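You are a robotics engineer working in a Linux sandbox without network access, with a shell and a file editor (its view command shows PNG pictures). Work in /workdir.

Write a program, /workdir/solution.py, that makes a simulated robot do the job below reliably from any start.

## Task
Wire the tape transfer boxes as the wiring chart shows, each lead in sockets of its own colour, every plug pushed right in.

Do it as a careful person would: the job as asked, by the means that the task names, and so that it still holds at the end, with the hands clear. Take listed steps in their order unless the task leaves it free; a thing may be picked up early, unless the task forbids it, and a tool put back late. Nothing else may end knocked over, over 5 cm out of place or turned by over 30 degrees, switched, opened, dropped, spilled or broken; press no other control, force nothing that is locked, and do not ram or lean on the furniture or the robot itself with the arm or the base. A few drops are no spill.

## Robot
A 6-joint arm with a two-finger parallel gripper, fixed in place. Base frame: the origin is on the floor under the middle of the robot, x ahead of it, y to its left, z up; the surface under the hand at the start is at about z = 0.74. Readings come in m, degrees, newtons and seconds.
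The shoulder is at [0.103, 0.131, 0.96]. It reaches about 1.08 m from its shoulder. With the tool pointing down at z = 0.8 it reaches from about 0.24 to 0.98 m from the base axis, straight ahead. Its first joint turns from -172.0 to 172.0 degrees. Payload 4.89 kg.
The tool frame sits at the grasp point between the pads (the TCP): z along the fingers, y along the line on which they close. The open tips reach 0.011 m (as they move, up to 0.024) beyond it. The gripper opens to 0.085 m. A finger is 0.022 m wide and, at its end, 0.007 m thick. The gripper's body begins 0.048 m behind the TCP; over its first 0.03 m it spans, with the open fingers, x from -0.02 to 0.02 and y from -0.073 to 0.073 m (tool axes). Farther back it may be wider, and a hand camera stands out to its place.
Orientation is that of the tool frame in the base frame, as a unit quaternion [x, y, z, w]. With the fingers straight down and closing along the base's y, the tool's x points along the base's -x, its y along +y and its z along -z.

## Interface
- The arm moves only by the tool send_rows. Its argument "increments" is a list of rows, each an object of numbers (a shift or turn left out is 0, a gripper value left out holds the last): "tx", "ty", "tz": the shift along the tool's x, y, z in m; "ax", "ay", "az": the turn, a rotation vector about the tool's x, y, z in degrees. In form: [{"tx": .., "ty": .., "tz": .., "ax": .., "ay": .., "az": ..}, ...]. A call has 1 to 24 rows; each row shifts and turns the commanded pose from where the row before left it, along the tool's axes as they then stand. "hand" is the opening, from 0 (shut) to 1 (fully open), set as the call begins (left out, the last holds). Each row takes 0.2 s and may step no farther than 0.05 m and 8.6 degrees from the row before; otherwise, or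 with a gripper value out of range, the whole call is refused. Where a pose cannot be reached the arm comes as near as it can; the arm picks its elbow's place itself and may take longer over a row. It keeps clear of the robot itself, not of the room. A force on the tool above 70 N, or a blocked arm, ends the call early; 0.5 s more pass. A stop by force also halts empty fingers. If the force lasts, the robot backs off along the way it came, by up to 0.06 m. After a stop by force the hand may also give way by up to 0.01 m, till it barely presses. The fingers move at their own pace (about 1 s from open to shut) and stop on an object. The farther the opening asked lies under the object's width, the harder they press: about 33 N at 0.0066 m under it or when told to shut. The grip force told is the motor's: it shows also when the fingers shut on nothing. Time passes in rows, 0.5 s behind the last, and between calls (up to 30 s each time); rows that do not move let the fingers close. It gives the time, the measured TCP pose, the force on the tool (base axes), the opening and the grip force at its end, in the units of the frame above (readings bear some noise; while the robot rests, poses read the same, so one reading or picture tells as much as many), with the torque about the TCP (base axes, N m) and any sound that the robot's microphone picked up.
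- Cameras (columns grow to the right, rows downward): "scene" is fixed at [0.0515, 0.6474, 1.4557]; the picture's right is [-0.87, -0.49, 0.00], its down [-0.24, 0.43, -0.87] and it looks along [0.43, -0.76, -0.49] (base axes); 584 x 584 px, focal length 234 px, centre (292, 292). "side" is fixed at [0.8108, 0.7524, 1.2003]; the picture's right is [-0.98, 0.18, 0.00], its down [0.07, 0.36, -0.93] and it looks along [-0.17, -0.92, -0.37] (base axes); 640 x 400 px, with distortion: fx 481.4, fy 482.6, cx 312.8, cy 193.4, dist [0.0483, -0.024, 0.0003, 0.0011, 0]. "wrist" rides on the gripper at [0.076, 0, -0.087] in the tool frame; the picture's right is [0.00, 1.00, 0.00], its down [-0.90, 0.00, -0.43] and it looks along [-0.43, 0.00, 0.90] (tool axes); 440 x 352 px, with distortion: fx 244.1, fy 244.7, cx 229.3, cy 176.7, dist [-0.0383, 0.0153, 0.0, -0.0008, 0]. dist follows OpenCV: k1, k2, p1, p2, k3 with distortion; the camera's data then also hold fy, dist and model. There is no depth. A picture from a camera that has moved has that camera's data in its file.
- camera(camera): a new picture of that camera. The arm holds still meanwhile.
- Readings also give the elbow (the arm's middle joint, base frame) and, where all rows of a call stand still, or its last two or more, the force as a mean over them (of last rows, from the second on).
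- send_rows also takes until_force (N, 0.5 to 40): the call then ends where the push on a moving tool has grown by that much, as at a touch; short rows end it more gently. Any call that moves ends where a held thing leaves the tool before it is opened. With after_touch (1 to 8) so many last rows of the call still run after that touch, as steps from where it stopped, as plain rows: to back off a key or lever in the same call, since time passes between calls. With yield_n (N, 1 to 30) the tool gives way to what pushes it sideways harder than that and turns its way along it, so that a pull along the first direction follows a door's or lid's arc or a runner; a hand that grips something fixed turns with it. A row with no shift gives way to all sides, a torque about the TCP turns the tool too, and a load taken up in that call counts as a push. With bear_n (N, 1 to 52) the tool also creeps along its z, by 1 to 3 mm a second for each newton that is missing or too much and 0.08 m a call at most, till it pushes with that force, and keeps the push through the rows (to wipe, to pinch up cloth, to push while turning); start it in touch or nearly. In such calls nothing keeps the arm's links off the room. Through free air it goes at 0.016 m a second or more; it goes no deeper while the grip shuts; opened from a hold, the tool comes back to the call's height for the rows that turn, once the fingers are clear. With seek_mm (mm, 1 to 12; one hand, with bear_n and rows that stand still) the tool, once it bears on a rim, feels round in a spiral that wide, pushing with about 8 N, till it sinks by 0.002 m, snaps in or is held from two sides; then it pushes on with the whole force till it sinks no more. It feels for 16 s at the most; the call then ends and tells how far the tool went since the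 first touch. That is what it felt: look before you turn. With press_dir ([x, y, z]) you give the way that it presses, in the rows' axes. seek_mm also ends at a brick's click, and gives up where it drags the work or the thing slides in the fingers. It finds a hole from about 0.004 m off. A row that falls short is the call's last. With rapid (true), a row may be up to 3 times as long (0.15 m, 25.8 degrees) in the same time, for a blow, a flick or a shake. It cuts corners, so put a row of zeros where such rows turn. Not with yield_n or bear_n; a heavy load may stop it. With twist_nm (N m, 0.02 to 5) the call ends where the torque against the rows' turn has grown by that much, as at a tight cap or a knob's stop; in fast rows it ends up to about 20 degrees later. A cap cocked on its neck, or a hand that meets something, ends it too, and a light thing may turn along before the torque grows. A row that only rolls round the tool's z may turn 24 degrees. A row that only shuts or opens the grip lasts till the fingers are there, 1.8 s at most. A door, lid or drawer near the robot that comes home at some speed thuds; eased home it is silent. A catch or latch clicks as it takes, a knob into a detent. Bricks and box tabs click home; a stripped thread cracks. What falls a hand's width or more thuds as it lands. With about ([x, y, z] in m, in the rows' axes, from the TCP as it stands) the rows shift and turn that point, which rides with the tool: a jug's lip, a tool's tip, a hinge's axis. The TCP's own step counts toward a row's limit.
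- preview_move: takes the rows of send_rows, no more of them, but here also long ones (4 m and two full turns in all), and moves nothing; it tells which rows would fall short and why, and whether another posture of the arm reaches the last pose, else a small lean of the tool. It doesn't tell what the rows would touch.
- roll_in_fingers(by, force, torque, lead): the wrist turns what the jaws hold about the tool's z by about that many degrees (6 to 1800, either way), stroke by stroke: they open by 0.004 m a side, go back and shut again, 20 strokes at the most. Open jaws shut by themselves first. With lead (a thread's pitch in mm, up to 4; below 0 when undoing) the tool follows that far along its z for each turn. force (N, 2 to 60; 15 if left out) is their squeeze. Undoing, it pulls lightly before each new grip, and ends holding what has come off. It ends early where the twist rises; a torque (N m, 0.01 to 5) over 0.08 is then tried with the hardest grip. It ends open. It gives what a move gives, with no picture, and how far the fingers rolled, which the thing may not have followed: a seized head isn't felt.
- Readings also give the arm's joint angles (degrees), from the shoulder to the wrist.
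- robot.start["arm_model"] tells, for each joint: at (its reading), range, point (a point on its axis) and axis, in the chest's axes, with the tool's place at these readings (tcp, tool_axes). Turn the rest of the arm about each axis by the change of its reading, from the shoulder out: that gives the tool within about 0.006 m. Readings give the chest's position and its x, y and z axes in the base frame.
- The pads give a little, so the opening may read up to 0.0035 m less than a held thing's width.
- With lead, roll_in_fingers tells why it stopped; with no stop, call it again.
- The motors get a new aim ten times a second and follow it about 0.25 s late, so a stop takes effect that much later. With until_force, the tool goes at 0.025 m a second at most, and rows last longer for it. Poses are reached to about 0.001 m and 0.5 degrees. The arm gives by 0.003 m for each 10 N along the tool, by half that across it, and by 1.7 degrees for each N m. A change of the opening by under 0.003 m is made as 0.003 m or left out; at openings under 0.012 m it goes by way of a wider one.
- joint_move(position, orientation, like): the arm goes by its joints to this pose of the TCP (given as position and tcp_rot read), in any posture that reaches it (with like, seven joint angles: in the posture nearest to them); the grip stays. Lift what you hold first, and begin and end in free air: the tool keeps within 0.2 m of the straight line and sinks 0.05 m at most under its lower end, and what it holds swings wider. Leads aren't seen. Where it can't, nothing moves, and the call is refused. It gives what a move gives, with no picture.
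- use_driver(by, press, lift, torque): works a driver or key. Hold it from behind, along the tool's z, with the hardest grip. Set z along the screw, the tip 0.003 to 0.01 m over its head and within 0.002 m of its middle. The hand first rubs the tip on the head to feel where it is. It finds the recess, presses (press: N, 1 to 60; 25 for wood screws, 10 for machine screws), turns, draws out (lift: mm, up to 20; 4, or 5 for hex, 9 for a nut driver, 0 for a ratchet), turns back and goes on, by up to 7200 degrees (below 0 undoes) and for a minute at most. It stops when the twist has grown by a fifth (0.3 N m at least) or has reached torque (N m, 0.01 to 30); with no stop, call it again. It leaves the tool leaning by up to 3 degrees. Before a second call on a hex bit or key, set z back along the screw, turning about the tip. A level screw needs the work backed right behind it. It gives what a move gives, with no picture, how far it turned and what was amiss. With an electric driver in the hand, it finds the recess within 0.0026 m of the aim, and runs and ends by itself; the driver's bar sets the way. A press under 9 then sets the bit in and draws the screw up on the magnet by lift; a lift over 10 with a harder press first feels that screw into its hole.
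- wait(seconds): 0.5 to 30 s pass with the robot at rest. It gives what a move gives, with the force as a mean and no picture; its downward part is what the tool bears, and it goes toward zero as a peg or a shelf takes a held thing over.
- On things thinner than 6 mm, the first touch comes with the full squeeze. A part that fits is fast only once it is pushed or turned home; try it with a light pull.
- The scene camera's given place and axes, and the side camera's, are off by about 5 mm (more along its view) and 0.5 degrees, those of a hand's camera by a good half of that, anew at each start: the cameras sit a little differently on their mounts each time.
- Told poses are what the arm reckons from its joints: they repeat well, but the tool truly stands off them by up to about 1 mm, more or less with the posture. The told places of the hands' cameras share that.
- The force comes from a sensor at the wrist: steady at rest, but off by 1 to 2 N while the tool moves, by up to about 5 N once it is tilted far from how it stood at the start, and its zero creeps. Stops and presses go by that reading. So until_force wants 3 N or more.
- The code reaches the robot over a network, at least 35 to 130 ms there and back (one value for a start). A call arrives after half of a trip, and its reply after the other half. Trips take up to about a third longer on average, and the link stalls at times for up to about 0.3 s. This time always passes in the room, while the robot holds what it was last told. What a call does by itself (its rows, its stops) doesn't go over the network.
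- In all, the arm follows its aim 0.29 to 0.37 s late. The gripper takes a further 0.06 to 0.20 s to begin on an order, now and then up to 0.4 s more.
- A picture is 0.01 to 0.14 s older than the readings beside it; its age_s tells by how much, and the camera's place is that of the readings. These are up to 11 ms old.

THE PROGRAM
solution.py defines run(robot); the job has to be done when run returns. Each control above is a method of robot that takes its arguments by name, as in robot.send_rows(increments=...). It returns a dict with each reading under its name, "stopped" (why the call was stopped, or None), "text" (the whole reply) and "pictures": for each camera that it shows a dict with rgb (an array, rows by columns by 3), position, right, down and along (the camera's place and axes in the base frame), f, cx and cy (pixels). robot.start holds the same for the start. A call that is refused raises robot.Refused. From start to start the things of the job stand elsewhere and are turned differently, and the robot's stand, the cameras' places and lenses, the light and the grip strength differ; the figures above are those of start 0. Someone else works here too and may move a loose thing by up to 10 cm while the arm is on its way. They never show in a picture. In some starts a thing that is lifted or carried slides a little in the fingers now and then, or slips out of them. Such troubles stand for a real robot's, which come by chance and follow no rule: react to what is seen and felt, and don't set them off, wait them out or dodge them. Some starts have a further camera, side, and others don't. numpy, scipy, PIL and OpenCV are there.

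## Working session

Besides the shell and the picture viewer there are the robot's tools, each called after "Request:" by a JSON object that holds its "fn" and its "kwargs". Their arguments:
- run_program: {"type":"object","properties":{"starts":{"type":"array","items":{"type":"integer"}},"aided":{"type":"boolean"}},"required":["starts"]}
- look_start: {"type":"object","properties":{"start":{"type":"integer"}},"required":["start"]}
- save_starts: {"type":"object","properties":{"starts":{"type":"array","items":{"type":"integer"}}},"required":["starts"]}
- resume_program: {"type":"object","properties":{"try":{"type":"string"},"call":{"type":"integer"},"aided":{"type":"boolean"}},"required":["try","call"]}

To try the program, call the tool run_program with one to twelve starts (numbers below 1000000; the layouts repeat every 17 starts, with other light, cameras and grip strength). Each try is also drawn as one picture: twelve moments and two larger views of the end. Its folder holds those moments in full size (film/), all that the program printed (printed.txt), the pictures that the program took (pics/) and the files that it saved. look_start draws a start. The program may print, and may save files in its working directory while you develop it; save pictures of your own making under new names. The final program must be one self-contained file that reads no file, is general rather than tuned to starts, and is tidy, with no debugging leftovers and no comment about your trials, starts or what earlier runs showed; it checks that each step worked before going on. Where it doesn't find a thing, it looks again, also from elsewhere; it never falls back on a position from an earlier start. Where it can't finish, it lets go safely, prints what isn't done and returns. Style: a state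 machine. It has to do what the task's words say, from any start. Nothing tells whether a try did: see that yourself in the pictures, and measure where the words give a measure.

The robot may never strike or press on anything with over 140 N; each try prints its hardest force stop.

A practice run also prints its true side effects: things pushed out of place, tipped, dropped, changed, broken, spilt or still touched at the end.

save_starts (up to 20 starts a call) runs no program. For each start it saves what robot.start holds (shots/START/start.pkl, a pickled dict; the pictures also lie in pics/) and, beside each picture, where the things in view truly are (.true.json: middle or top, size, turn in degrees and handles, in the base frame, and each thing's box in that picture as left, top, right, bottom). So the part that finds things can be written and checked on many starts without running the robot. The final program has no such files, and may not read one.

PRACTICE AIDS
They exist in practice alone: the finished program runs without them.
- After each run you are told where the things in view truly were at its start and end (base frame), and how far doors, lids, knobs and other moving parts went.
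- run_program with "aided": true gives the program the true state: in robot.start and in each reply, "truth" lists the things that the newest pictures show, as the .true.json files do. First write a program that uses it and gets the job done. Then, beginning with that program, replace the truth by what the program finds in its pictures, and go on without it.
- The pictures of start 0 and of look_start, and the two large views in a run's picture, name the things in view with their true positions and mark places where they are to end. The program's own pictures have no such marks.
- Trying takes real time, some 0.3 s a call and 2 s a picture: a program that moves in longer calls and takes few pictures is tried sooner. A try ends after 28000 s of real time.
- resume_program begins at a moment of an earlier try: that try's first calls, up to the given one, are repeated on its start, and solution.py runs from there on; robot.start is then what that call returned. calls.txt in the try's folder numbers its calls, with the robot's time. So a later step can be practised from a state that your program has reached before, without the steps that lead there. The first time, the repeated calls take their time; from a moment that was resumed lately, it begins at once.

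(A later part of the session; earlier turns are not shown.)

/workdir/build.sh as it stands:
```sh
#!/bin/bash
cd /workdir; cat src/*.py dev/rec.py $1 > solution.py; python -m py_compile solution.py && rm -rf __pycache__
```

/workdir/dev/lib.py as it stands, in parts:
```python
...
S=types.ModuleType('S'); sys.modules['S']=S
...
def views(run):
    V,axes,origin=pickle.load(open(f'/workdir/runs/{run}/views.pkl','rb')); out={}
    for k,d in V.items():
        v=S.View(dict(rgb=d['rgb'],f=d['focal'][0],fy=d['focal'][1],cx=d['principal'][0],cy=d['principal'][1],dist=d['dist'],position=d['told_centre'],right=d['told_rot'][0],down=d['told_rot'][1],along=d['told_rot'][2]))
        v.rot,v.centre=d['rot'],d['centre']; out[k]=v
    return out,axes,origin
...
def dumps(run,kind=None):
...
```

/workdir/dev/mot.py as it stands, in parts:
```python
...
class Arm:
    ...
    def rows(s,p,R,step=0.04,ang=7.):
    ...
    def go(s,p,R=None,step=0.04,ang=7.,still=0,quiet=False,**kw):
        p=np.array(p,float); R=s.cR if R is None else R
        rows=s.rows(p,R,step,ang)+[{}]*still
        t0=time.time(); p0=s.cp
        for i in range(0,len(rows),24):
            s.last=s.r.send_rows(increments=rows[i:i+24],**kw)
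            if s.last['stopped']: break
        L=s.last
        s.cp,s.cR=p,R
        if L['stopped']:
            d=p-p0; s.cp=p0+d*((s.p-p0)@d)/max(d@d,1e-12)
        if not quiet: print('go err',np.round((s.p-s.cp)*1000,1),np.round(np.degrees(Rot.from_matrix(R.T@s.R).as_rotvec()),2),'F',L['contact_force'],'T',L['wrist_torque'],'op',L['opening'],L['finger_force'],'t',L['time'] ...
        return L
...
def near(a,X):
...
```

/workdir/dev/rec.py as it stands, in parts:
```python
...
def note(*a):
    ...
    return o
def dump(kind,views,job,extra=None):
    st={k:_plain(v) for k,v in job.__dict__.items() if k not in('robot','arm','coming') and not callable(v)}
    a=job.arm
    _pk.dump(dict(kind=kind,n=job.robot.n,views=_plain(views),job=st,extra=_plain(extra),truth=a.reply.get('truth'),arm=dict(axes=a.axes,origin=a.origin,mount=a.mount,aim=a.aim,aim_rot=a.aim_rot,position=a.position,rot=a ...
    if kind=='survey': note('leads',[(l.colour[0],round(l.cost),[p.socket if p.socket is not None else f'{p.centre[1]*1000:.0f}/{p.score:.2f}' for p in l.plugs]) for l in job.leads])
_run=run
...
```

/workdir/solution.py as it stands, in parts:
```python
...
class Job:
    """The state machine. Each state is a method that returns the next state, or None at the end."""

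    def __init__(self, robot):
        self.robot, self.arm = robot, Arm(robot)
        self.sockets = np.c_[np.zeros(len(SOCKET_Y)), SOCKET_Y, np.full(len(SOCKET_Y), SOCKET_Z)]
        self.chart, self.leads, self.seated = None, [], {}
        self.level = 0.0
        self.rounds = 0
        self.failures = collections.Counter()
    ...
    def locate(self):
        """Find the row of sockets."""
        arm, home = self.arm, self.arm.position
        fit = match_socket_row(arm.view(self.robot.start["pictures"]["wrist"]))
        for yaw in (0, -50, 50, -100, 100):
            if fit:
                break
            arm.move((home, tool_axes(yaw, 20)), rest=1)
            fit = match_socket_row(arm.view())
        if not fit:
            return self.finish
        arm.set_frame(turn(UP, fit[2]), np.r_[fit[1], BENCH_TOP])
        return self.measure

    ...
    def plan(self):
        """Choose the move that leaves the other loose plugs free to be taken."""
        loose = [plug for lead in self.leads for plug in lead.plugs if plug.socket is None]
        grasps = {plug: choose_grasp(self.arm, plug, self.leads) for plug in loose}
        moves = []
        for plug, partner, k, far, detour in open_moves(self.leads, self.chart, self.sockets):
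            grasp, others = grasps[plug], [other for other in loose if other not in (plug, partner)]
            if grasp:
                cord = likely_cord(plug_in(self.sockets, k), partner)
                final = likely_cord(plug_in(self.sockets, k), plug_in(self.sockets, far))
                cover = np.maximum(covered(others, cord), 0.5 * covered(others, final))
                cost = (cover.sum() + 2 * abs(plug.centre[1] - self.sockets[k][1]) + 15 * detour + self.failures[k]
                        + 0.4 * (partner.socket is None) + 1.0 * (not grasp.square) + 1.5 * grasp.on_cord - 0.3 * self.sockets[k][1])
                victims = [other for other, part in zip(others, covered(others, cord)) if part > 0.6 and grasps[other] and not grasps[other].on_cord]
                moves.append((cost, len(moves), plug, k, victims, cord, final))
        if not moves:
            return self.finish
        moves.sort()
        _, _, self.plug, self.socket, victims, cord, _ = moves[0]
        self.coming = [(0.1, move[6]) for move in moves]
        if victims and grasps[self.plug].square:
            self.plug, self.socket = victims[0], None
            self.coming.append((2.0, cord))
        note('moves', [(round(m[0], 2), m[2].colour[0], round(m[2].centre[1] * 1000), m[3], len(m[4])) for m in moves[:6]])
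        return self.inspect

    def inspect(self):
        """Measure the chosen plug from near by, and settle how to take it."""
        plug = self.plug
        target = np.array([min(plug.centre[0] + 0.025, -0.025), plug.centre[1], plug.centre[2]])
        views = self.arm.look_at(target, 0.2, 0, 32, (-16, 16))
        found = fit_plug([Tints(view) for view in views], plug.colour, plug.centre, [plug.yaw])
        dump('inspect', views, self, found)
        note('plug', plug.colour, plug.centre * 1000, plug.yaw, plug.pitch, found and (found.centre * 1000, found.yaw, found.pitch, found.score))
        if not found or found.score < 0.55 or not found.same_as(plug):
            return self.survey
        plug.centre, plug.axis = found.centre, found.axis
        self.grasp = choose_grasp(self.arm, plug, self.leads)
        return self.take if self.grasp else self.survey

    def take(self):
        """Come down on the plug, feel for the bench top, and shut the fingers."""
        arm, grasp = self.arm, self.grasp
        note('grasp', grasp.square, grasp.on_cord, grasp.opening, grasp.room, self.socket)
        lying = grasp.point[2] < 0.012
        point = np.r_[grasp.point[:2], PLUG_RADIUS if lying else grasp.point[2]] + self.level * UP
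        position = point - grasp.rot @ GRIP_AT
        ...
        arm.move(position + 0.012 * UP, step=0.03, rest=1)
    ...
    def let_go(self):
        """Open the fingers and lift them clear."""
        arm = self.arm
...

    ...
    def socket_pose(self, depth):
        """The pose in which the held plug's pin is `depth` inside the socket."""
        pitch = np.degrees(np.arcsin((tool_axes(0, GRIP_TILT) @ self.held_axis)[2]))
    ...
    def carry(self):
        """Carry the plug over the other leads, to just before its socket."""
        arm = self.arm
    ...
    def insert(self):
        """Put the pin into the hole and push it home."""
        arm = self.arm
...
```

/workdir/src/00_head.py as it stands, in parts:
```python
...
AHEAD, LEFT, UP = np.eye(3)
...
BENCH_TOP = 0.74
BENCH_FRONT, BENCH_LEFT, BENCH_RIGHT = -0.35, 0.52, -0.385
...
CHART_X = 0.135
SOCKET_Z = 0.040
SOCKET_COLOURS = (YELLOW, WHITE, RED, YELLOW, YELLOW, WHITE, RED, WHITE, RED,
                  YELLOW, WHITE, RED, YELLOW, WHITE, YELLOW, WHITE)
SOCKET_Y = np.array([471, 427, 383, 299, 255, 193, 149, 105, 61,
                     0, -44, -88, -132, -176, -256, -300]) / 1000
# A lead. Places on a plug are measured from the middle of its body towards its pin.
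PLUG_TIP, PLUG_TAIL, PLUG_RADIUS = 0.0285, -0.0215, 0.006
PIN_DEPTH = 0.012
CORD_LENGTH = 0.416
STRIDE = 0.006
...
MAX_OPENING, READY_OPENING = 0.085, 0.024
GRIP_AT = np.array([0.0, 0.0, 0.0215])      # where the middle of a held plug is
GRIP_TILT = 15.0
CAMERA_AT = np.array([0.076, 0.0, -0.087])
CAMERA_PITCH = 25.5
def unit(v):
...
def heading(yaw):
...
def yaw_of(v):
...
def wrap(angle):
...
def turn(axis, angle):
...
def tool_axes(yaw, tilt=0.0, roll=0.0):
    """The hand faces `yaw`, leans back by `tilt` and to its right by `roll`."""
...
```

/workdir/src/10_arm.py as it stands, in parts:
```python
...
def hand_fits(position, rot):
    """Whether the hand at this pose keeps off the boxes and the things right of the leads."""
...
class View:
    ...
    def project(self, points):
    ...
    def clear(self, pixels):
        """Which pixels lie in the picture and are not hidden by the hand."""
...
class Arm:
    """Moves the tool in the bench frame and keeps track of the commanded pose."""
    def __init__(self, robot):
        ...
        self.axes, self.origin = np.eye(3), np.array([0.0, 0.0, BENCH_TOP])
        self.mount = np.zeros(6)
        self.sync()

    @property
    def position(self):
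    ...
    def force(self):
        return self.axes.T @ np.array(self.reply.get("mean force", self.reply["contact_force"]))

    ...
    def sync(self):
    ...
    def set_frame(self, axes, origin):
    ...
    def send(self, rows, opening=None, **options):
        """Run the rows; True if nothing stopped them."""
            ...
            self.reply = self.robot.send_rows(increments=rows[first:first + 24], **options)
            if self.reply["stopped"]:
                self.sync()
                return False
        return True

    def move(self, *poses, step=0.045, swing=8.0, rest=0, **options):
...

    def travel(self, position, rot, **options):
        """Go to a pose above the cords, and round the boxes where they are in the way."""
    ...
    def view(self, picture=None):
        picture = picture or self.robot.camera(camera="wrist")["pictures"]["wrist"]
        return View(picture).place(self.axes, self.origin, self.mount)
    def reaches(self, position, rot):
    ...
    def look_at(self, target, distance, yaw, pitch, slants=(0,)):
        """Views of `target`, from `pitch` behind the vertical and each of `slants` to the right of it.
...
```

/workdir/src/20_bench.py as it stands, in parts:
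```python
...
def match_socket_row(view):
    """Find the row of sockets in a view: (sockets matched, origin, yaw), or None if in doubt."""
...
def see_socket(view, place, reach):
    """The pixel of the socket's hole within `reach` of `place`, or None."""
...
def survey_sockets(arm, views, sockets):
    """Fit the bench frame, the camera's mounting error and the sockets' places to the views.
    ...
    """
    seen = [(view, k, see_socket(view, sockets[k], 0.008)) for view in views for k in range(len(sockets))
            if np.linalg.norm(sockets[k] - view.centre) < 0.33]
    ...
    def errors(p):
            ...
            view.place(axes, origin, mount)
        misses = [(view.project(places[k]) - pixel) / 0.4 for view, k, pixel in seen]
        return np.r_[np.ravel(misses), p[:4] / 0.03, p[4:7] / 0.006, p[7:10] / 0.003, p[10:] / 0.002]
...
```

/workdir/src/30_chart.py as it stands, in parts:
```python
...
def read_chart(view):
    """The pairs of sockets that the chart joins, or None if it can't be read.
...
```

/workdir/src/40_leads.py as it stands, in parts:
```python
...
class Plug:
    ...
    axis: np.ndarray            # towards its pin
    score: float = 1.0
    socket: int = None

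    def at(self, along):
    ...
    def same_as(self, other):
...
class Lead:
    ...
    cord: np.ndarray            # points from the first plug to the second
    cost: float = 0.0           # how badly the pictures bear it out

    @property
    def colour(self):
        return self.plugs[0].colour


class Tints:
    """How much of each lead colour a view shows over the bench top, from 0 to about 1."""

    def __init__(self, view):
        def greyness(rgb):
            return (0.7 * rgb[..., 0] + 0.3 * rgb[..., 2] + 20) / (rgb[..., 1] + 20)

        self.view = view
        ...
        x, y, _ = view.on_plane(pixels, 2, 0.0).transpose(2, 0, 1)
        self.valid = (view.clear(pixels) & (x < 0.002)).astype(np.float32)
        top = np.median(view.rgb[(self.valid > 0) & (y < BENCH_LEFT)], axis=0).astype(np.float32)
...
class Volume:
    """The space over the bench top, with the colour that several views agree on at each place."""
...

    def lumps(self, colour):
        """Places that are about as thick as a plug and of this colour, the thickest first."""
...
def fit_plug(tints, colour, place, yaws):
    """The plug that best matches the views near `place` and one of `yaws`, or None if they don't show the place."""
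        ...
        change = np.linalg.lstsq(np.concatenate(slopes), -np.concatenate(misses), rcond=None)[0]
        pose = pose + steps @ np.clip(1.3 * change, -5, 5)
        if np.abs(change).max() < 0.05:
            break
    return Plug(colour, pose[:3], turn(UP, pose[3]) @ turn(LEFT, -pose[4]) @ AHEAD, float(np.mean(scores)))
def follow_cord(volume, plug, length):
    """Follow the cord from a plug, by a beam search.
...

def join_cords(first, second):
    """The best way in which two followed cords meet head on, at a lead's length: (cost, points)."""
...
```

View /workdir/v/m.png

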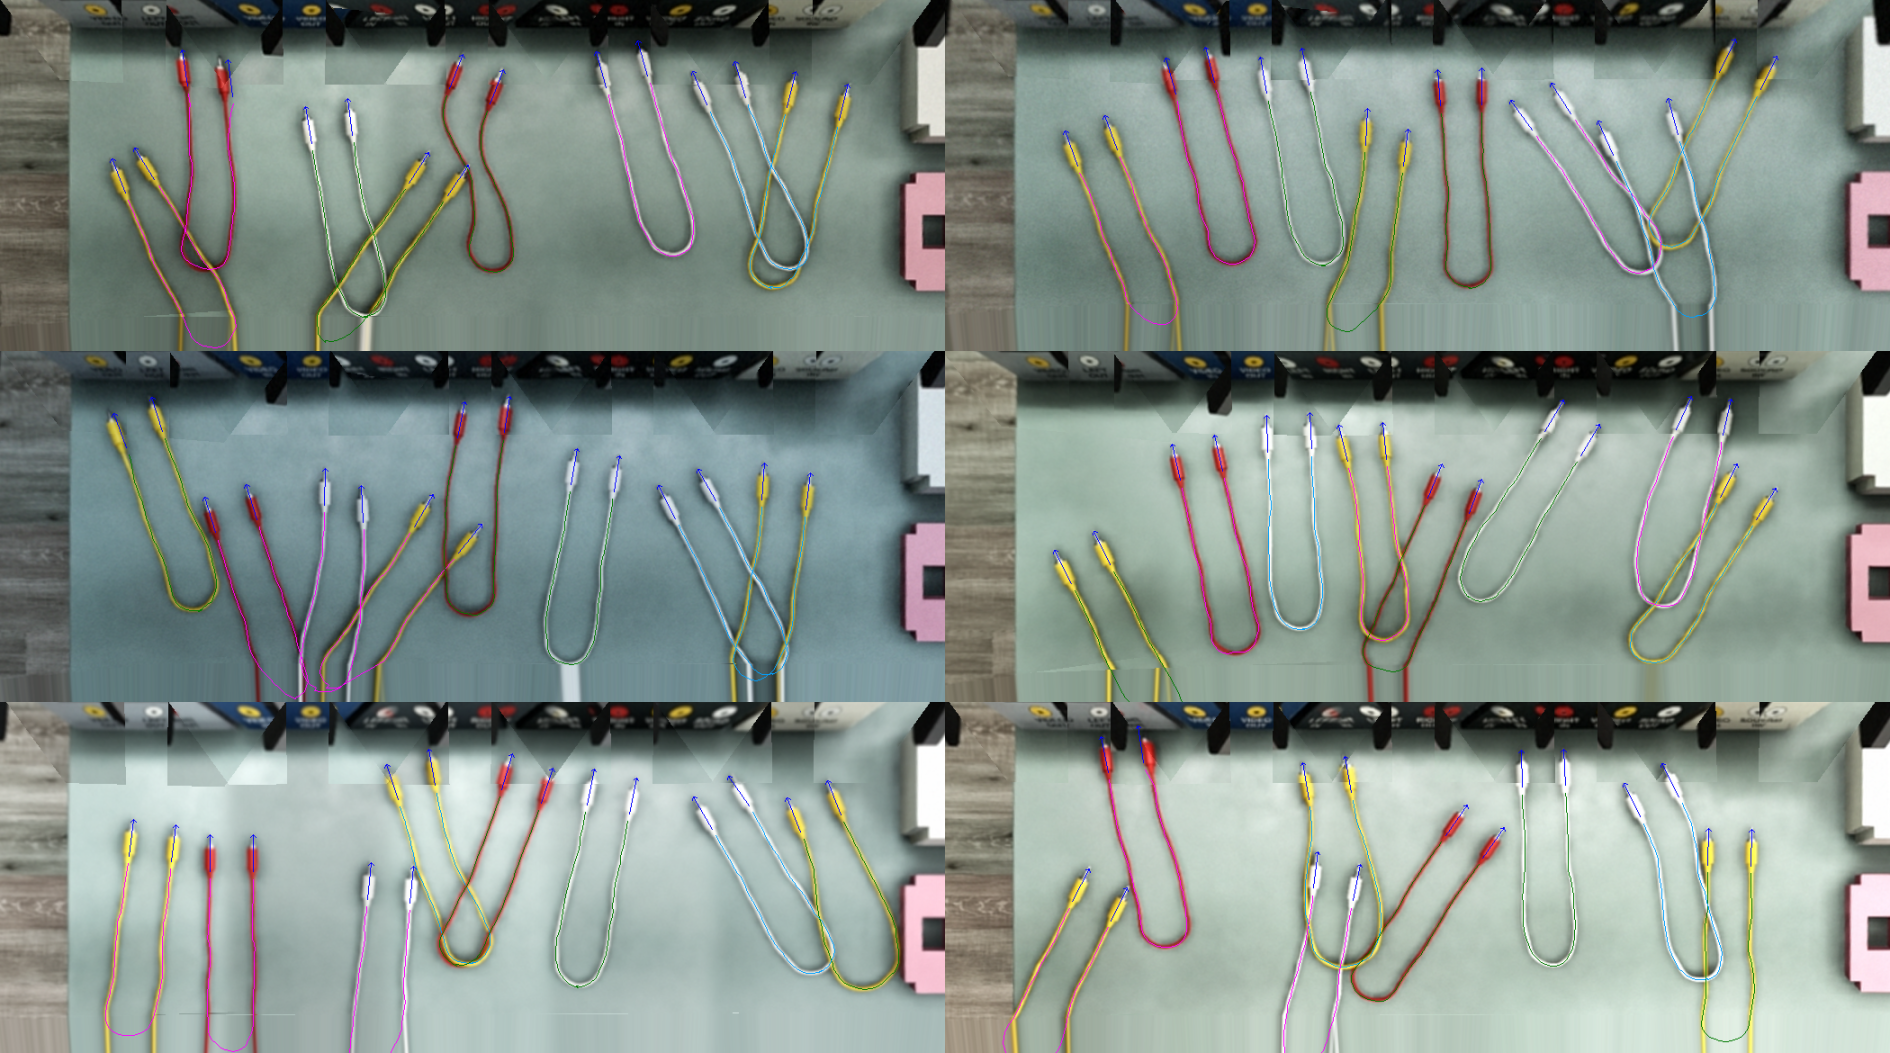

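```bash
cd /workdir && cp -r src src_v1 && python - <<'E'
import re
def sub(fn,a,b,c=1):
    s=open(fn).read(); assert s.count(a)>=1,(fn,a); open(fn,'w').write(s.replace(a,b) if c==0 else s.replace(a,b,c))
h='src/00_head.py'
sub(h,'PLUG_TIP, PLUG_TAIL, PLUG_RADIUS = 0.0285, -0.0215, 0.006\nPIN_DEPTH = 0.012','PLUG_TIP, PLUG_SHOULDER, PLUG_TAIL, PLUG_RADIUS = 0.0285, -0.013, -0.0215, 0.006\nPIN_DEPTH = 0.014')
sub(h,'SOCKET_Z = 0.040\n','SOCKET_Z = 0.040\nHOLE_SEEN_LOW = 0.001                       # seen from above, a hole looks this much lower\n')
sub(h,'GRIP_TILT = 15.0\n','PRESS_AT = np.array([-0.01, 0.0, 0.015])    # where the fingers\' edges meet a plug\'s shoulder\nGRIP_TILT, PRESS_TILT = 15.0, 3.0\nSTIFFNESS = 2700.0                          # of the arm, in N/m\n')
a='src/10_arm.py'
sub(a,'''        self.mount = np.zeros(6)
        self.sync()
''','''        self.mount = np.zeros(6)
        self.sounds = collections.Counter()
        self.sync()
''')
sub(a,'''self.reply.get("mean force", self.reply["contact_force"])''','''self.reply["contact_force"]''')
sub(a,'''            if self.reply["stopped"]:
                self.sync()
                return False
        return True
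''','''            self.sounds.update(sound for sound in ("snap", "pop") if sound in str(self.reply.get("heard")))
            if self.reply["stopped"]:
                break
        if self.reply["stopped"] or not rows[-1]:
            self.sync()
        return not self.reply["stopped"]

    def set_opening(self, opening):
        self.send([{}], opening)
''')
sub(a,'''    def travel(self''','''    def push(self, distance, force):
        """Push towards the boxes, giving way sideways, and ease off again."""
        if self.move(self.aim + distance * AHEAD, step=0.002, until_force=force, yield_n=1.5):
            self.sync()
        reached, felt = self.position, -self.force[0]
        self.move(self.aim - (0.0005 + felt / STIFFNESS) * AHEAD, step=0.004, rest=1)
        return reached, felt

    def travel(self''')
b='src/20_bench.py'
sub(b,'see_socket(view, sockets[k], 0.008))','see_socket(view, sockets[k], 0.008))')
sub(b,'view.project(places[k]) - pixel','view.project(places[k] - HOLE_SEEN_LOW * UP) - pixel')
l='src/40_leads.py'
sub(l,'''    score: float = 1.0
''','''    score: float = 1.0          # how well the pictures show it; 0 if only its cord tells where it is
''')
sub(l,'''    cost: float = 0.0           # how badly the pictures bear it out
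''','''    cost: float                 # how badly the pictures bear it out
    margin: float = np.inf      # how much worse they bear out any other pairing
''')
sub(l,'''        return self.plugs[0].colour
''','''        return self.plugs[0].colour

    @property
    def loose(self):
        return [plug for plug in self.plugs if plug.socket is None]

    @property
    def doubtful(self):
        return self.margin < 12 or any(plug.score < 0.65 for plug in self.plugs)
''')
sub(l,'(x < 0.002)).astype','(x < 0.002) & (y > BENCH_RIGHT - 0.005)).astype')
sub(l,'''        pose = pose + steps @ np.clip(1.3 * change, -5, 5)
''','''        pose = pose + steps @ np.clip(1.3 * change, -5, 5)
        pose[2] = max(pose[2], 0.004)
''')
s=open(l).read()
s=s[:s.index('def join_cords')]+'''def cord_path(strides, count, index):
    """The points that lead to candidate `index` after `count` strides."""
    points = []
    for candidates, _, _, parents in strides[count::-1]:
        points.append(candidates[index])
        index = parents[index]
    return points[::-1]


def join_cords(first, second):
    """The best way in which two followed cords meet head on, at a lead's length: (points, cost)."""
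    half, best = round(CORD_LENGTH / 2 / STRIDE), (np.inf,)
    for n, m in ((half + k // 2, half + (k + 1) // 2) for k in range(-4, 5)):
        (p, a, c, _), (q, b, d, _) = first[n], second[m]
        gap = cdist(p / (0.004, 0.004, 0.012), q / (0.004, 0.004, 0.012))
        costs = c[:, None] + d + gap + 5 * (1 + np.cos(a[:, None] - b)) + (((n + m) * STRIDE - CORD_LENGTH) / 0.01) ** 2
        best = min(best, (costs.min(), n, m, *np.unravel_index(costs.argmin(), costs.shape)))
    cost, n, m, i, j = best
    return np.array(cord_path(first, n, i) + cord_path(second, m, j)[::-1]), float(cost)


def lead_to_hidden_plug(volume, plug):
    """The lead from this plug, supposing that the other one is hidden where the cord ends."""
    strides = follow_cord(volume, plug, CORD_LENGTH)
    costs = strides[-1][2]
    cord = np.array(cord_path(strides, len(strides) - 1, costs.argmin()))
    axis = heading(yaw_of(cord[-1] - cord[-4]))
    return Lead((plug, Plug(plug.colour, cord[-1] - PLUG_TAIL * axis, axis, 0.0)), cord, float(costs.min()))


def loose_plugs(tints, volume, colour, seated, count):
    """The plugs of a colour that lie about, with a few doubtful ones, the surest first."""
    def apart(place, plugs, distance):
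        return all(np.linalg.norm(place - plug.centre) > distance for plug in plugs)

    def doubt(plug):
        return follow_cord(volume, plug, 0.06)[-1][2].min() - 10 * plug.score

    found, tries = [], 0
    for place in volume.lumps(colour):
        if tries < 3 * count + 8 and apart(place, seated, 0.024) and apart(place, found, 0.008):
            tries += 1
            plug = fit_plug(tints, colour, place, range(0, 360, 15))
            if plug and plug.score > 0.3 and apart(plug.centre, seated, 0.022):
                reverse = fit_plug(tints, colour, plug.centre, [plug.yaw + 180])
                found.append(min(plug, reverse or plug, key=doubt))
    plugs = []
    for plug in sorted(found, key=lambda plug: -plug.score):
        plugs += [plug] if apart(plug.centre, plugs, 0.0105) else []
    return plugs[:count + 2]


def pairings(plugs, options, count):
    """All choices of up to `count` of the possible leads that share no plug and leave out no seated one."""
    if not plugs:
        yield []
        return
    if plugs[0].socket is None:
        yield from pairings(plugs[1:], options, count)
    for lead in options if count else ():
        if lead.plugs[0] is plugs[0] and (lead.plugs[1] in plugs or not lead.plugs[1].score):
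            for rest in pairings([plug for plug in plugs if plug not in lead.plugs], options, count - 1):
                yield [lead] + rest


def find_leads(tints, volume, seated, chart, earlier, ignored):
    """Find the loose plugs, and tell by the cords which plugs belong together.

    `earlier` are the leads as last known; a lead is likelier where it lies much as it did.
    """
    @functools.cache
    def followed(plug):
        return follow_cord(volume, plug, CORD_LENGTH / 2 + 0.03)

    @functools.cache
    def misfit(lead):
        moved = min((sum(min(np.linalg.norm(new.centre - old.centre) / 0.06, 1) for new, old in zip(lead.plugs, ends))
                     for known in earlier if known.colour == lead.colour
                     for ends in (known.plugs, known.plugs[::-1])), default=0)
        return min(lead.cost, 60) + 8 * moved - 15 - sum(30 * plug.score or -10 for plug in lead.plugs)

    def joined(a, b):
        return Lead((a, b), *join_cords(followed(a), followed(b)))

    leads = [joined(seated[i], seated[j]) for i, j in chart if i in seated and j in seated]
    for colour in COLOURS:
        done = [plug for lead in leads if lead.colour == colour for plug in lead.plugs]
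        plugs = [plug for plug in seated.values() if plug.colour == colour and plug not in done]
        wanted = SOCKET_COLOURS.count(colour) - len(done)
        if wanted:
            plugs += [plug for plug in loose_plugs(tints, volume, colour, done + plugs, wanted - len(plugs))
                      if not ignored(plug)]
        options = [joined(a, b) for a, b in itertools.combinations(plugs, 2) if b.socket is None]
        options += [lead_to_hidden_plug(volume, plug) for plug in plugs if plug.score > 0.65
                    and not any(plug in lead.plugs and misfit(lead) < -40 for lead in options)]
        choices = sorted(((sum(map(misfit, choice)), choice) for choice in pairings(plugs, options, wanted // 2)),
                         key=lambda entry: entry[0])
        for lead in choices[0][1] if choices else ():
            lead.margin = next((total for total, choice in choices if lead not in choice), np.inf) - choices[0][0]
            leads.append(lead)
    return leads
'''
open(l,'w').write(s)
E
cat > src/50_plan.py <<'E'


# ---------------------------------------------------------------- what to do next

@dataclass(eq=False)
class Grasp:
    """A way to take hold of a plug. Only a square one is good for plugging it in."""
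    plug: Plug
    point: np.ndarray
    rot: np.ndarray
    opening: float
    room: float
    square: bool
    on_cord: bool = False

    @property
    def position(self):
        return self.point - self.rot @ GRIP_AT


@dataclass(eq=False)
class Move:
    """A loose plug, a socket for it, and what putting it there would lead to."""
    plug: Plug
    partner: Plug
    socket: int
    far_socket: int
    cost: float
    cord: np.ndarray = None
    final_cord: np.ndarray = None
    buried: list = None


def cord_from(plug, leads):
    lead = next(lead for lead in leads if plug in lead.plugs)
    return lead.cord if plug is lead.plugs[0] else lead.cord[::-1]


def plug_balls(plug):
    """Balls (x, y, z, radius) that fill a plug."""
    return np.c_[plug.at(np.array([-18, -9, -3, 3, 9, 17, 22, 27]) / 1000), np.array([4, 6, 6, 6, 6, 3, 2, 2]) / 1000]


def cord_balls(cord):
    return np.c_[cord, np.full(len(cord), 0.002)]


def obstacles(leads, plug, skip=(0, 6)):
    """Balls that fill all leads, but for the plug and a stretch of its cord."""
    balls = []
    for lead in leads:
        cord = np.delete(cord_from(plug, leads), np.s_[skip[0]:skip[1]], axis=0) if plug in lead.plugs else lead.cord
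        balls += [cord_balls(cord)] + [plug_balls(other) for other in lead.plugs if other is not plug]
    return np.concatenate(balls)


def finger_room(point, yaw, opening, balls):
    """How far the balls keep from fingers that come down on `point`; below 0 they are in the way."""
    along, across, height = ((balls[:, :3] - point) @ turn(UP, yaw)).T
    half_width = opening / 2 + np.interp(height, [0.026, 0.034, 0.044], [0.007, 0.014, 0.03])
    lean = np.maximum(height, 0) * np.tan(np.radians(GRIP_TILT))
    ahead, aside = np.abs(along + lean / 2) - 0.011 - lean / 2, np.abs(across) - half_width
    gap = np.hypot(np.maximum(ahead, 0), np.maximum(aside, 0)) + np.minimum(np.maximum(ahead, aside), 0) - balls[:, 3]
    return float(np.min(gap[height > -0.012], initial=0.05))


def grasps_at(arm, plug, point, yaw, balls, openings, twists):
    """The grasps at a point for which the fingers have room and which the arm reaches."""
    for twist in twists:
        rooms = {opening: finger_room(point, yaw + twist, opening, balls) for opening in np.add(openings, abs(twist) / 2500)}
        opening = max((opening for opening in rooms if rooms[opening] > 0.002), default=min(rooms))
        if rooms[opening] < -0.001 or abs(wrap(yaw + twist)) > 125:
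            continue
        for roll, tilt in itertools.product((0, 8, 16), (GRIP_TILT, 26)):
            grasp = Grasp(plug, point, tool_axes(yaw + twist, tilt, roll), opening, rooms[opening], not roll and abs(twist) < 20)
            if hand_fits(grasp.position, grasp.rot) and arm.bend(grasp.position + 0.03 * UP, grasp.rot) > 12:
                yield grasp
                break


def choose_grasp(arm, plug, leads, setbacks):
    """The best way to take a loose plug: squarely, else askew, else by its cord.

    Each setback with the plug as it now lies makes for another way.
    """
    if plug.score and setbacks < 3:
        ways = grasps_at(arm, plug, plug.centre, plug.yaw, obstacles(leads, plug), (0.024, 0.02, 0.017), (0, -15, 15, -30, 30))
        grasp = max(ways, key=lambda grasp: (min(grasp.room, 0.001) + 0.002 * grasp.square), default=None)
        if grasp:
            grasp.square &= plug.centre[2] < 0.009 and abs(plug.pitch) < 6
            return grasp
    cord = cord_from(plug, leads)
    for k in range(2 + 3 * max(setbacks - 3, 0) + 4 * (not plug.score), len(cord) - 20):
        yaw = yaw_of(cord[k - 2] - cord[k + 2])
        balls = obstacles(leads, plug, (max(k - 5, 0), k + 6))
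        for grasp in grasps_at(arm, plug, cord[k], yaw if abs(yaw) < 110 else wrap(yaw + 180), balls, (0.017, 0.013), (0,)):
            if grasp.room > 0.001 and cord[k, 2] < 0.016 and cord[k, 0] > BENCH_FRONT + 0.02 and cord[k, 1] < BENCH_LEFT - 0.01:
                grasp.square, grasp.on_cord = False, True
                return grasp
    return None


def likely_cord(a, b):
    """Balls along the bow that the cord will make between two plugs."""
    t = np.linspace(0, 1, 70)[:, None]
    for reach in np.arange(0.04, 0.32, 0.01):
        p, q, r, s = a.at(PLUG_TAIL), a.at(PLUG_TAIL - reach), b.at(PLUG_TAIL - reach), b.at(PLUG_TAIL)
        cord = (1 - t) ** 3 * p + 3 * t * (1 - t) ** 2 * q + 3 * t * t * (1 - t) * r + t ** 3 * s
        run = np.r_[0, np.cumsum(np.linalg.norm(np.diff(cord, axis=0), axis=1))]
        if run[-1] > CORD_LENGTH - 0.01:
            break
    cord[:, 2] = np.maximum(np.interp(run, [0.02, 0.14], [p[2], 0.002]), np.interp(run[-1] - run, [0.02, 0.14], [s[2], 0.002]))
    return np.concatenate([cord_balls(cord)] + [plug_balls(plug) for plug in (a, b) if plug.socket is not None])


def plug_in(sockets, k):
    """The plug as it sits in socket `k`."""
    return Plug(SOCKET_COLOURS[k], sockets[k] + (PIN_DEPTH - PLUG_TIP) * AHEAD, AHEAD, socket=k)


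def open_moves(leads, chart, sockets):
    """The moves that the chart allows. They cost the more, the farther they make the leads travel."""
    far_end = {i: j for pair in chart for i, j in (pair, pair[::-1])}
    taken = {plug.socket for lead in leads for plug in lead.plugs}
    for colour in COLOURS:
        loose = []
        for lead in (lead for lead in leads if lead.colour == colour):
            a, b = sorted(lead.plugs, key=lambda plug: (plug.socket is not None, -plug.centre[1]))
            if b.socket is None:
                loose.append((a, b))
            elif a.socket is None:
                yield Move(a, b, far_end[b.socket], b.socket, 0.0)
        free = [pair for pair in chart if SOCKET_COLOURS[pair[0]] == colour and not taken & set(pair)]
        ways = [(sum((plug.centre[1] - sockets[k][1]) ** 2 for ends, pair in zip(loose, order) for plug, k in zip(ends, pair)), order)
                for order in itertools.permutations(free, min(len(free), len(loose)))]
        for n, (a, b) in enumerate(loose[:len(free)]):
            for i, j in free:
                cost = 0.4 + 30 * (min(travel for travel, order in ways if order[n] == (i, j)) - min(ways)[0])
                yield from (Move(a, b, i, j, cost), Move(b, a, j, i, cost))


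def covered(plugs, balls):
    """For each plug, how surely the balls would keep the fingers from it, from 0 to 1."""
    return np.array([np.clip(0.6 - finger_room(plug.centre, plug.yaw, 0.018, balls) / 0.012, 0, 1) for plug in plugs])


def weigh_move(move, leads, sockets, grasps):
    """Add to a move's cost how much it would get in the way of the moves after it."""
    plug, partner, home = move.plug, move.partner, plug_in(sockets, move.socket)
    others = [other for other in grasps if other not in (plug, partner)]
    if partner.socket is None:
        side = np.sign(sockets[move.socket][1] - sockets[move.far_socket][1])
        move.cost += 2.5 * np.clip(1 - side * (home.centre[1] - partner.centre[1]) / 0.045, 0, 1)
        drawn = min(0.6 * (home.centre[0] - plug.centre[0]), -0.035 - partner.centre[0])
        partner = Plug(partner.colour, partner.centre + drawn * AHEAD, partner.axis)
        seated = [plug_balls(home)] + [obstacles([lead], None) for lead in leads if len(lead.loose) < 2]
        move.cost += 0.7 * covered([partner], np.concatenate(seated))[0]
    move.cord = likely_cord(home, partner)
    move.final_cord = likely_cord(home, plug_in(sockets, move.far_socket))
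    cover = covered(others, move.cord)
    move.buried = [other for other, part in zip(others, cover) if part > 0.6 and grasps[other] and not grasps[other].on_cord]
    move.cost += np.maximum(cover, 0.5 * covered(others, move.final_cord)).sum()
    move.cost += 2 * abs(plug.centre[1] - home.centre[1]) - 0.3 * home.centre[1]
    move.cost += 1.0 * (not grasps[plug].square) + 1.0 * grasps[plug].on_cord


def free_spot(arm, grasp, near, leads, coming):
    """A place where the held plug would lie clear of all leads, and best of the cords to come."""
    balls = obstacles(leads, grasp.plug, (0, 16))
    partner = next(plug for lead in leads if grasp.plug in lead.plugs for plug in lead.plugs if plug is not grasp.plug)
    side = np.sign(near[1] - partner.centre[1])
    spots = []
    for x, y in itertools.product(np.arange(-0.21, -0.055, 0.015), near[1] + np.arange(-0.12, 0.121, 0.008)):
        spot = np.array([np.float64(x), np.clip(y, BENCH_RIGHT + 0.04, BENCH_LEFT - 0.04), PLUG_RADIUS])
        room = min(finger_room(spot + s * AHEAD, 0, 0.018, balls) for s in (-0.012, 0.016))
        cost = 0.25 * np.linalg.norm(spot - near) - 2 * min(room, 0.008) - min(room, 0.015)
        cost += 0.5 * max(0.03 - side * (spot - partner.centre)[1], 0)
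        cost += 0.5 * max((spot - near) @ grasp.plug.axis + 0.02, 0) * grasp.on_cord
        cost -= sum(weight * min(finger_room(spot, 0, 0.018, cord), 0.012) for weight, cord in coming)
        spots.append((cost, len(spots), spot))
    rot = tool_axes(0, GRIP_TILT)
    return next((spot for _, _, spot in sorted(spots) if arm.bend(spot + 0.05 * UP, rot) > 25), near * (1, 1, 0) + PLUG_RADIUS * UP)
E
cat > src/60_job.py <<'E'


# ---------------------------------------------------------------- the job

class Job:
    """The state machine. Each state is a method that returns the next state, or None at the end."""

    MAX_ROUNDS = 70

    def __init__(self, robot):
        self.robot, self.arm = robot, Arm(robot)
        self.sockets = np.c_[np.zeros(len(SOCKET_Y)), SOCKET_Y, np.full(len(SOCKET_Y), SOCKET_Z)]
        self.chart, self.leads, self.tints = None, [], []
        self.seated = {}                        # socket -> plug
        self.unsure = set()                     # sockets whose plugs may not be right in
        self.setbacks = []                      # plugs, as they lay when a try on them failed
        self.counts = collections.Counter()     # how often things were tried
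        self.plug = self.socket = self.grasp = self.held_at = self.held_axis = None
        self.coming = []                        # (weight, balls) of the cords yet to be laid

    def run(self):
        state = self.locate
        while state:
            note(state.__name__, self.arm.reply["time"], self.robot.n)
            state = state()

    def may_try(self, what, limit):
        self.counts[what] += 1
        return self.counts[what] <= limit

    def setbacks_with(self, plug):
        return sum(map(plug.same_as, self.setbacks))

    def set_back(self, plug):
        self.setbacks.append(Plug(plug.colour, plug.centre, plug.axis))

    # -- getting to know the bench

    def locate(self):
        """Find the row of sockets."""
        arm = self.arm
        arm.set_frame(np.eye(3), BENCH_TOP * UP)
        home = np.array(self.robot.start["position"]) - arm.origin
        fit = None if self.counts["measure"] else match_socket_row(arm.view(self.robot.start["pictures"]["wrist"]))
        for back, yaw in itertools.product((0, 0.1), (0, -50, 50, -100, 100)):
            if fit:
                break
            arm.move((home - back * heading(yaw), tool_axes(yaw, 20)), rest=1)
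            fit = match_socket_row(arm.view())
        if not fit:
            return self.finish
        arm.set_frame(turn(UP, fit[2]), np.r_[fit[1], BENCH_TOP])
        return self.measure

    def measure(self):
        """Measure the sockets from near by, with more views until most of them are seen twice."""
        if not self.may_try("measure", 2):
            return self.finish
        views = []
        for shift, side in ((0.0, 1), (0.04, -1), (-0.04, 1)):
            for y, yaw, pitch, distance in ((0.44, 25, 50, 0.22), (0.35, -15, 62, 0.2), (0.18, 25, 42, 0.22),
                                            (0.03, -25, 55, 0.2), (-0.13, 25, 60, 0.22), (-0.23, -20, 45, 0.22)):
                views += self.arm.look_at((0, y + shift, 0.05), distance, side * yaw, pitch)
            for _ in range(2):
                self.sockets, sightings = survey_sockets(self.arm, views, self.sockets)
            note('cal', self.arm.origin * 1000, self.arm.mount * 1000, sightings)
            if np.count_nonzero(sightings > 1) >= 11 and sightings[:3].sum() > 2 and sightings[-3:].sum() > 2:
                return self.read
        self.arm.move(self.arm.aim * (0, 1, 0) + (-0.15, 0, 0.3))
        return self.locate

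    def read(self):
        """Read the wiring chart, from other places too where that fails."""
        for y, distance, pitch in ((0.11, 0.39, 86), (0.09, 0.43, 78), (0.13, 0.36, 82), (0.11, 0.46, 70), (0.07, 0.39, 90)):
            self.chart = read_chart(self.arm.look_at((CHART_X, y, 0.26), distance, 0, pitch)[0])
            note('chart', self.chart)
            if self.chart:
                return self.survey
        return self.finish

    def look_along(self, x, ys, distance, pitch, slants=(0,)):
        """Add a row of views along the bench, starting at the nearer end."""
        for y in sorted(ys, reverse=bool(self.arm.aim[1] > np.mean(ys))):
            self.tints += map(Tints, self.arm.look_at((x, y, 0), distance, 0, pitch, slants))

    def make_out_leads(self):
        volume = Volume(self.tints)
        for k, plug in self.seated.items():
            if not volume.shows(plug) and self.may_try(("doubt", k), 1):
                self.unsure.add(k)
        return find_leads(self.tints, volume, self.seated, self.chart, self.leads, lambda plug: self.setbacks_with(plug) > 5)

    def survey(self):
        """Look over the whole bench and find the leads; where in doubt, look more closely."""
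        if not self.may_try("survey", self.MAX_ROUNDS):
            return self.finish
        self.tints = []
        self.look_along(-0.025, np.linspace(-0.27, 0.41, 5), 0.43, 17)
        leads = self.make_out_leads() if self.leads else []
        doubtful = [lead.cord[:, 1] for lead in leads if lead.doubtful]
        if doubtful or len(leads) < len(self.chart):
            note('doubt', show_leads(leads))
            span = np.concatenate(doubtful) if len(leads) == len(self.chart) else SOCKET_Y
            self.look_along(-0.2, (-0.2, 0.07, 0.34), 0.36, 5)
            if self.leads:
                places = [y for y in np.linspace(-0.33, 0.47, 9) if span.min() - 0.06 < y < span.max() + 0.06]
                self.look_along(-0.035, places or [0.0], 0.26, 26, (-18, 18))
            leads = self.make_out_leads()
        self.leads = leads
        dump('survey', [tint.view for tint in self.tints], self)
        return self.plan

    # -- choosing and taking a plug

    def plan(self):
        """Choose the move that leaves the other loose plugs free to be taken."""
        if self.arm.sounds.pop("pop", 0):
            self.unsure.update(self.seated)
        if self.unsure:
            return self.press
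        if len(self.seated) == len(self.sockets):
            return self.finish
        grasps = {plug: choose_grasp(self.arm, plug, self.leads, self.setbacks_with(plug))
                  for lead in self.leads for plug in lead.loose}
        moves = [move for move in open_moves(self.leads, self.chart, self.sockets) if grasps[move.plug]]
        if not moves:
            return self.survey if self.may_try(("no move", len(self.seated)), 3) else self.finish
        for move in moves:
            weigh_move(move, self.leads, self.sockets, grasps)
            move.cost += 0.3 * self.setbacks_with(move.plug) + 0.5 * self.counts["miss", move.socket]
        moves.sort(key=lambda move: move.cost)
        note('moves', [(round(m.cost, 2), m.plug.colour[0], round(m.plug.centre[1] * 1000), m.socket, len(m.buried), 'c' if grasps[m.plug].on_cord else 'q' if grasps[m.plug].square else 'a') for m in moves[:6]])
        move = moves[0]
        self.plug, self.socket = move.plug, move.socket
        if move.buried and grasps[move.plug].square and self.may_try(("make way", move.socket), 2):
            self.plug, self.socket = move.buried[0], None
        self.coming = [(2.0, move.cord), (1.0, move.final_cord)] if self.socket is None else []
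        own = min((other for other in moves if other.plug is self.plug), key=lambda other: other.cost, default=move).socket
        self.coming += [(0.4, likely_cord(plug_in(self.sockets, i), plug_in(self.sockets, j))) for i, j in self.chart
                        if own not in (i, j) and not (i in self.seated and j in self.seated)]
        self.grasp = grasps[self.plug]
        return self.take if self.grasp.on_cord else self.inspect

    def inspect(self):
        """Measure the chosen plug from near by, and settle how to take it."""
        plug, setbacks = self.plug, self.setbacks_with(self.plug)
        target = np.array([min(plug.centre[0] + 0.025, -0.02), plug.centre[1], plug.centre[2]])
        views = self.arm.look_at(target, 0.23, 0, 22, (-28, 0, 28)) if setbacks else self.arm.look_at(target, 0.215, 0, 30, (-16, 16))
        found = fit_plug([Tints(view) for view in views], plug.colour, plug.centre, [plug.yaw])
        dump('inspect', views, self, found)
        note('plug', plug.colour, plug.centre * 1000, plug.yaw, plug.pitch, found and (found.centre * 1000, found.yaw, found.pitch, found.score))
        if found and found.score > 0.55 and found.same_as(plug):
            plug.centre, plug.axis = found.centre, found.axis
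            self.grasp = choose_grasp(self.arm, plug, self.leads, setbacks)
        elif setbacks:
            self.grasp.square = False
        else:
            self.grasp = None
        if self.grasp:
            return self.take
        self.set_back(plug)
        return self.survey

    def take(self):
        """Come down on the plug, feel for the bench top, and shut the fingers."""
        arm, grasp = self.arm, self.grasp
        note('grasp', grasp.square, grasp.on_cord, grasp.opening, grasp.room, self.socket, grasp.point * 1000)
        self.set_back(grasp.plug)
        lying = grasp.on_cord or grasp.point[2] < 0.012
        point = np.r_[grasp.point[:2], PLUG_RADIUS if lying else grasp.point[2]]
        position = point - grasp.rot @ GRIP_AT
        arm.travel(position + (0.062 - point[2]) * UP, grasp.rot, opening=grasp.opening, rest=1)
        if not arm.move(position + 0.009 * UP, step=0.005, until_force=5, rest=1):
            note('blocked', (arm.position - position) * 1000, arm.force)
            return self.let_go
        if lying:
            touched = not arm.move(position - 0.006 * UP, step=0.003, until_force=3)
            level = arm.position[2] - position[2] + 0.0015
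            note('touch', touched, level * 1000, (arm.position - position) * 1000)
            grasp.square &= touched and abs(level) < 0.0022
            arm.move(np.r_[position[:2], arm.aim[2] + (0.0008 if grasp.on_cord else 0.0015)])
        else:
            arm.move(position, step=0.003, until_force=4)
        arm.set_opening(0)
        note('grip', arm.opening * 1000, arm.reply['finger_force'], arm.force)
        if not (0.0012 < arm.opening < 0.0085 if grasp.on_cord else 0.0095 < arm.opening < 0.0145):
            return self.let_go
        self.held_at = arm.rot.T @ (point - arm.position) * (1, 0, 1)
        self.held_axis = unit(arm.rot.T @ np.cross(arm.rot @ LEFT, UP) * (1, 0, 1))
        note('held', self.held_at * 1000, self.held_axis)
        return self.carry if grasp.square and self.socket is not None else self.shift

    def shift(self):
        """Lay the held plug down where it is free."""
        arm, grasp = self.arm, self.grasp
        arm.move(arm.aim + 0.003 * UP * (arm.aim[2] < 0.04) - max(arm.aim[0] + 0.055, 0) * AHEAD, step=0.01)
        offset = (grasp.point - grasp.plug.centre) * (1, 1, 0)
        spot = free_spot(arm, grasp, arm.position + arm.rot @ GRIP_AT - offset, self.leads, self.coming)
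        note('spot', spot * 1000)
        swing = turn(UP, -np.clip(grasp.plug.yaw, -45, 45))
        rot = swing @ grasp.rot if grasp.on_cord else tool_axes(0, GRIP_TILT)
        position = spot + swing @ offset - rot @ GRIP_AT
        high = position + (0.012 if grasp.on_cord else 0.05) * UP
        way = np.r_[arm.aim[:2], max(arm.aim[2], high[2])], (high, rot), position + 0.008 * UP
        arm.move(*way, step=0.005, swing=4, until_force=10) if grasp.on_cord else arm.move(*way, step=0.015, swing=5)
        arm.move(np.r_[arm.aim[:2], position[2] - 0.005], step=0.003, until_force=3)
        arm.move(arm.aim + 0.001 * UP)
        grasp.plug.centre, grasp.plug.axis = spot, AHEAD
        return self.let_go

    def let_go(self):
        """Open the fingers and lift them clear."""
        arm = self.arm
        arm.set_opening(min(arm.opening + 0.008, READY_OPENING))
        arm.move(arm.aim + 0.012 * UP, np.r_[arm.aim[:2], 0.11] - 0.01 * AHEAD, step=0.03)
        return self.press if self.unsure else self.survey

    # -- plugging it in

    def upright_enough(self, pose):
        """The least roll of the hand at which the arm reaches `pose(roll)`."""
        return next((roll for roll in range(0, 45, 5) if self.arm.reaches(*pose(roll))), 45)

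    def socket_pose(self, depth, roll):
        """The pose in which the held plug's pin is `depth` inside the socket."""
        pitch = np.degrees(np.arcsin((tool_axes(0, GRIP_TILT) @ self.held_axis)[2]))
        rot = tool_axes(0, GRIP_TILT - pitch, roll)
        return self.sockets[self.socket] + (depth - PLUG_TIP) * AHEAD - rot @ self.held_at, rot

    def depth(self):
        return (self.arm.position + self.arm.rot @ (self.held_at + PLUG_TIP * self.held_axis) - self.sockets[self.socket])[0]

    def carry(self):
        """Carry the plug over the other leads, to just before its socket."""
        arm = self.arm
        self.roll = self.upright_enough(lambda roll: self.socket_pose(0.022, roll))
        position, rot = self.socket_pose(-0.02, self.roll)
        over = position + 0.028 * UP
        risen = np.array([min(arm.aim[0], over[0]), arm.aim[1], over[2]])
        turned = np.array([np.clip(risen[0], -0.09, over[0]), over[1], over[2]])
        arrived = arm.move(arm.aim + 0.015 * UP, risen, (turned, rot), over, position, self.socket_pose(-0.006, self.roll),
                           step=0.02, swing=6, rest=2)
        note('carried', arrived, self.roll, arm.opening * 1000, arm.force, arm.reply['stopped'])
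        dump('front', [arm.view()], self)
        if arm.opening < 0.009:
            return self.let_go
        return self.insert if arrived and np.linalg.norm(arm.force) < 8 else self.shift

    def insert(self):
        """Put the pin into the hole and push it home."""
        arm, snaps = self.arm, self.arm.sounds["snap"]
        arm.move(self.socket_pose(0.0068, self.roll), step=0.002, until_force=9)
        self.report('enter')
        if self.depth() < 0.0035:
            arm.send([{}] * 10, bear_n=12, seek_mm=5, press_dir=[float(v) for v in arm.aim_rot.T @ AHEAD])
            self.report('seek')
        if self.depth() > 0.0035:
            start, before = arm.aim[0], self.depth()
            r = arm.push(0.0215 - before, 27)
            self.report('push'); note('   felt', r[1], (r[0] - arm.position) * 1000)
        if arm.sounds["snap"] == snaps and self.depth() < 0.006:
            self.counts["miss", self.socket] += 1
            return self.shift
        self.seated[self.socket] = plug_in(self.sockets, self.socket)
        self.plug.centre, self.plug.axis = self.seated[self.socket].centre, AHEAD
        if arm.sounds["snap"] == snaps:
            self.unsure.add(self.socket)
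        return self.let_go

    def press(self):
        """Push on the shoulder of a plug that may not be right in, and feel how deep it sits."""
        def pose(depth, roll):
            rot = tool_axes(0, PRESS_TILT, roll)
            return self.sockets[k] + (depth - PLUG_TIP + PLUG_SHOULDER) * AHEAD - rot @ PRESS_AT, rot

        arm, snaps, k = self.arm, self.arm.sounds["snap"], min(self.unsure)
        roll = self.upright_enough(lambda roll: pose(0.03, roll))
        behind, rot = pose(0.0, roll)
        arm.travel(behind + 0.035 * UP, rot, opening=0.02, rest=1)
        depth = felt = 0.0
        if arm.move(behind, step=0.005, until_force=5, rest=1):
            arm.set_opening(0.0085)
            self.report2('narrow')
            if not arm.move(pose(PIN_DEPTH + 0.005, roll), step=0.002, until_force=8):
                self.report2('contact')
                _, felt = arm.push(0.022, 40)
                depth = (arm.position - behind)[0]
                self.report2('pressed')
        note('press', k, 'depth', depth * 1000, 'felt', felt, 'snap', arm.sounds["snap"] > snaps)
        if arm.sounds["snap"] > snaps or felt > 20 and arm.opening < 0.0105 and depth > PIN_DEPTH - 0.0025:
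            self.unsure.remove(k)
        elif not self.may_try(("press", k), 1):
            self.unsure.remove(k)
            del self.seated[k], self.counts["press", k]
        arm.move(arm.aim - 0.003 * AHEAD)
        return self.let_go

    def report(self, what):
        arm = self.arm
        tip = arm.position + arm.rot @ (self.held_at + PLUG_TIP * self.held_axis) - self.sockets[self.socket]
        note(' ', what, self.socket, 'tip', tip * 1000, 'F', arm.force, 'open', arm.opening * 1000, str(arm.reply['stopped'])[:45], dict(arm.sounds))

    def report2(self, what):
        arm = self.arm
        note(' ', what, (arm.position + arm.rot @ PRESS_AT - self.sockets[min(self.unsure)]) * 1000, 'F', arm.force, 'open', arm.opening * 1000, str(arm.reply['stopped'])[:45], dict(arm.sounds))

    def finish(self):
        """Take the hand away, and tell what isn't done."""
        arm = self.arm
        arm.move(np.r_[min(arm.aim[0], -0.1), arm.aim[1], 0.25] if self.chart else arm.aim + 0.03 * UP, rest=1)
        left = [k + 1 for k in range(len(self.sockets)) if k not in self.seated or k in self.unsure]
        if not self.chart:
            print("Not done: the sockets and the wiring chart could not be made out; nothing is plugged in.")
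        elif left:
            print(f"Not done: sockets {left}, counted from the left, have no plug pushed right in.")
        else:
            print("Done: all leads are plugged in as the chart shows.")
        note('done', left)


def run(robot):
    Job(robot).run()
E
python - <<'E'
l='/workdir/src/40_leads.py'
s=open(l).read()
s=s.replace('''    def lumps(self, colour):''','''    def shows(self, plug):
        """Whether the back of a plug and the start of its cord show, as far as they are in view."""
        index = self.index(plug.at(np.linspace(-0.008, -0.03, 8)))
        return np.where(self.seen[index], self.tint[plug.colour][index], 1).mean() > 0.25

    def lumps(self, colour):''')
open(l,'w').write(s)
l='/workdir/dev/rec.py'
s=open(l).read()
s=s.replace("('robot','arm','coming')","('robot','arm','coming','tints')")
s=s.replace("""note('leads',[(l.colour[0],round(l.cost),[p.socket if p.socket is not None else f'{p.centre[1]*1000:.0f}/{p.score:.2f}' for p in l.plugs]) for l in job.leads])""","note('leads',show_leads(job.leads))")
s=s.replace("def dump(","""def show_leads(L): return ' | '.join(f'{l.colour[0]} c{l.cost:.0f}'+(f' m{l.margin:.0f}' if l.margin<1e3 else '')+' '+' '.join(f'#{p.socket}' if p.socket is not None else f'{p.centre[1]*1000:.0f}/{p.score:.2f}' for p in l.plugs) for l in L)
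def dump(""")
open(l,'w').write(s)
E
./build.sh; cd dev; python - <<'E'
from lib import *
D=dumps('011_start0','survey')
class A:
    def bend(s,p,r): return 50
for i in (0,3,6,12):
    d=D[i]; j=d['job']; T=[S.Tints(v) for v in d['views']]; t=time.time(); V=S.Volume(T)
    seated={k:S.plug_in(j['sockets'],k) for k in j['seated']}
    L=S.find_leads(T,V,seated,j['chart'],D[i-1]['job']['leads'] if i else [],lambda p:False)
    print(i,round(time.time()-t,1),' | '.join(f'{l.colour[0]} c{l.cost:.0f} m{l.margin:.0f} '+' '.join(f'#{p.socket}' if p.socket is not None else f'{p.centre[1]*1000:.0f}/{p.score:.2f}' for p in l.plugs) for l in L),[V.shows(p) for p in seated.values()])
    t=time.time(); G={p:S.choose_grasp(A(),p,L,0) for l in L for p in l.loose}
    M=[m for m in S.open_moves(L,j['chart'],j['sockets']) if G[m.plug]]
    for m in M: S.weigh_move(m,L,j['sockets'],G)
    M.sort(key=lambda m:m.cost); print([(round(float(m.cost), 2), m.plug.colour[0], round(m.plug.centre[1] * 1000), m.socket, len(m.buried), 'c' if G[m.plug].on_cord else 'q' if G[m.plug].square else 'a') for m in M[:8]],round(time.time()-t,1))
    print(S.free_spot(A(),G[M[0].plug],M[0].plug.centre,L,[(1,M[1].cord)]),round(time.time()-t,1))
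E
```

```text
0 6.7 y c3 m51 470/0.98 431/0.98 | y c6 m31 168/0.97 121/0.97 | y c6 m50 -290/0.91 -335/0.71 | w c10 m60 201/0.94 145/0.89 | w c8 m35 -83/0.88 -35/0.84 | w c12 m15 -217/0.74 -180/0.00 | r c7 m28 296/0.99 256/0.97 | r c4 m31 32/0.98 79/0.98 []Traceback (most recent call last):
  File "<stdin>", line 11, in <module>
  File "S", line 873, in open_moves
ValueError: min() iterable argument is empty
```

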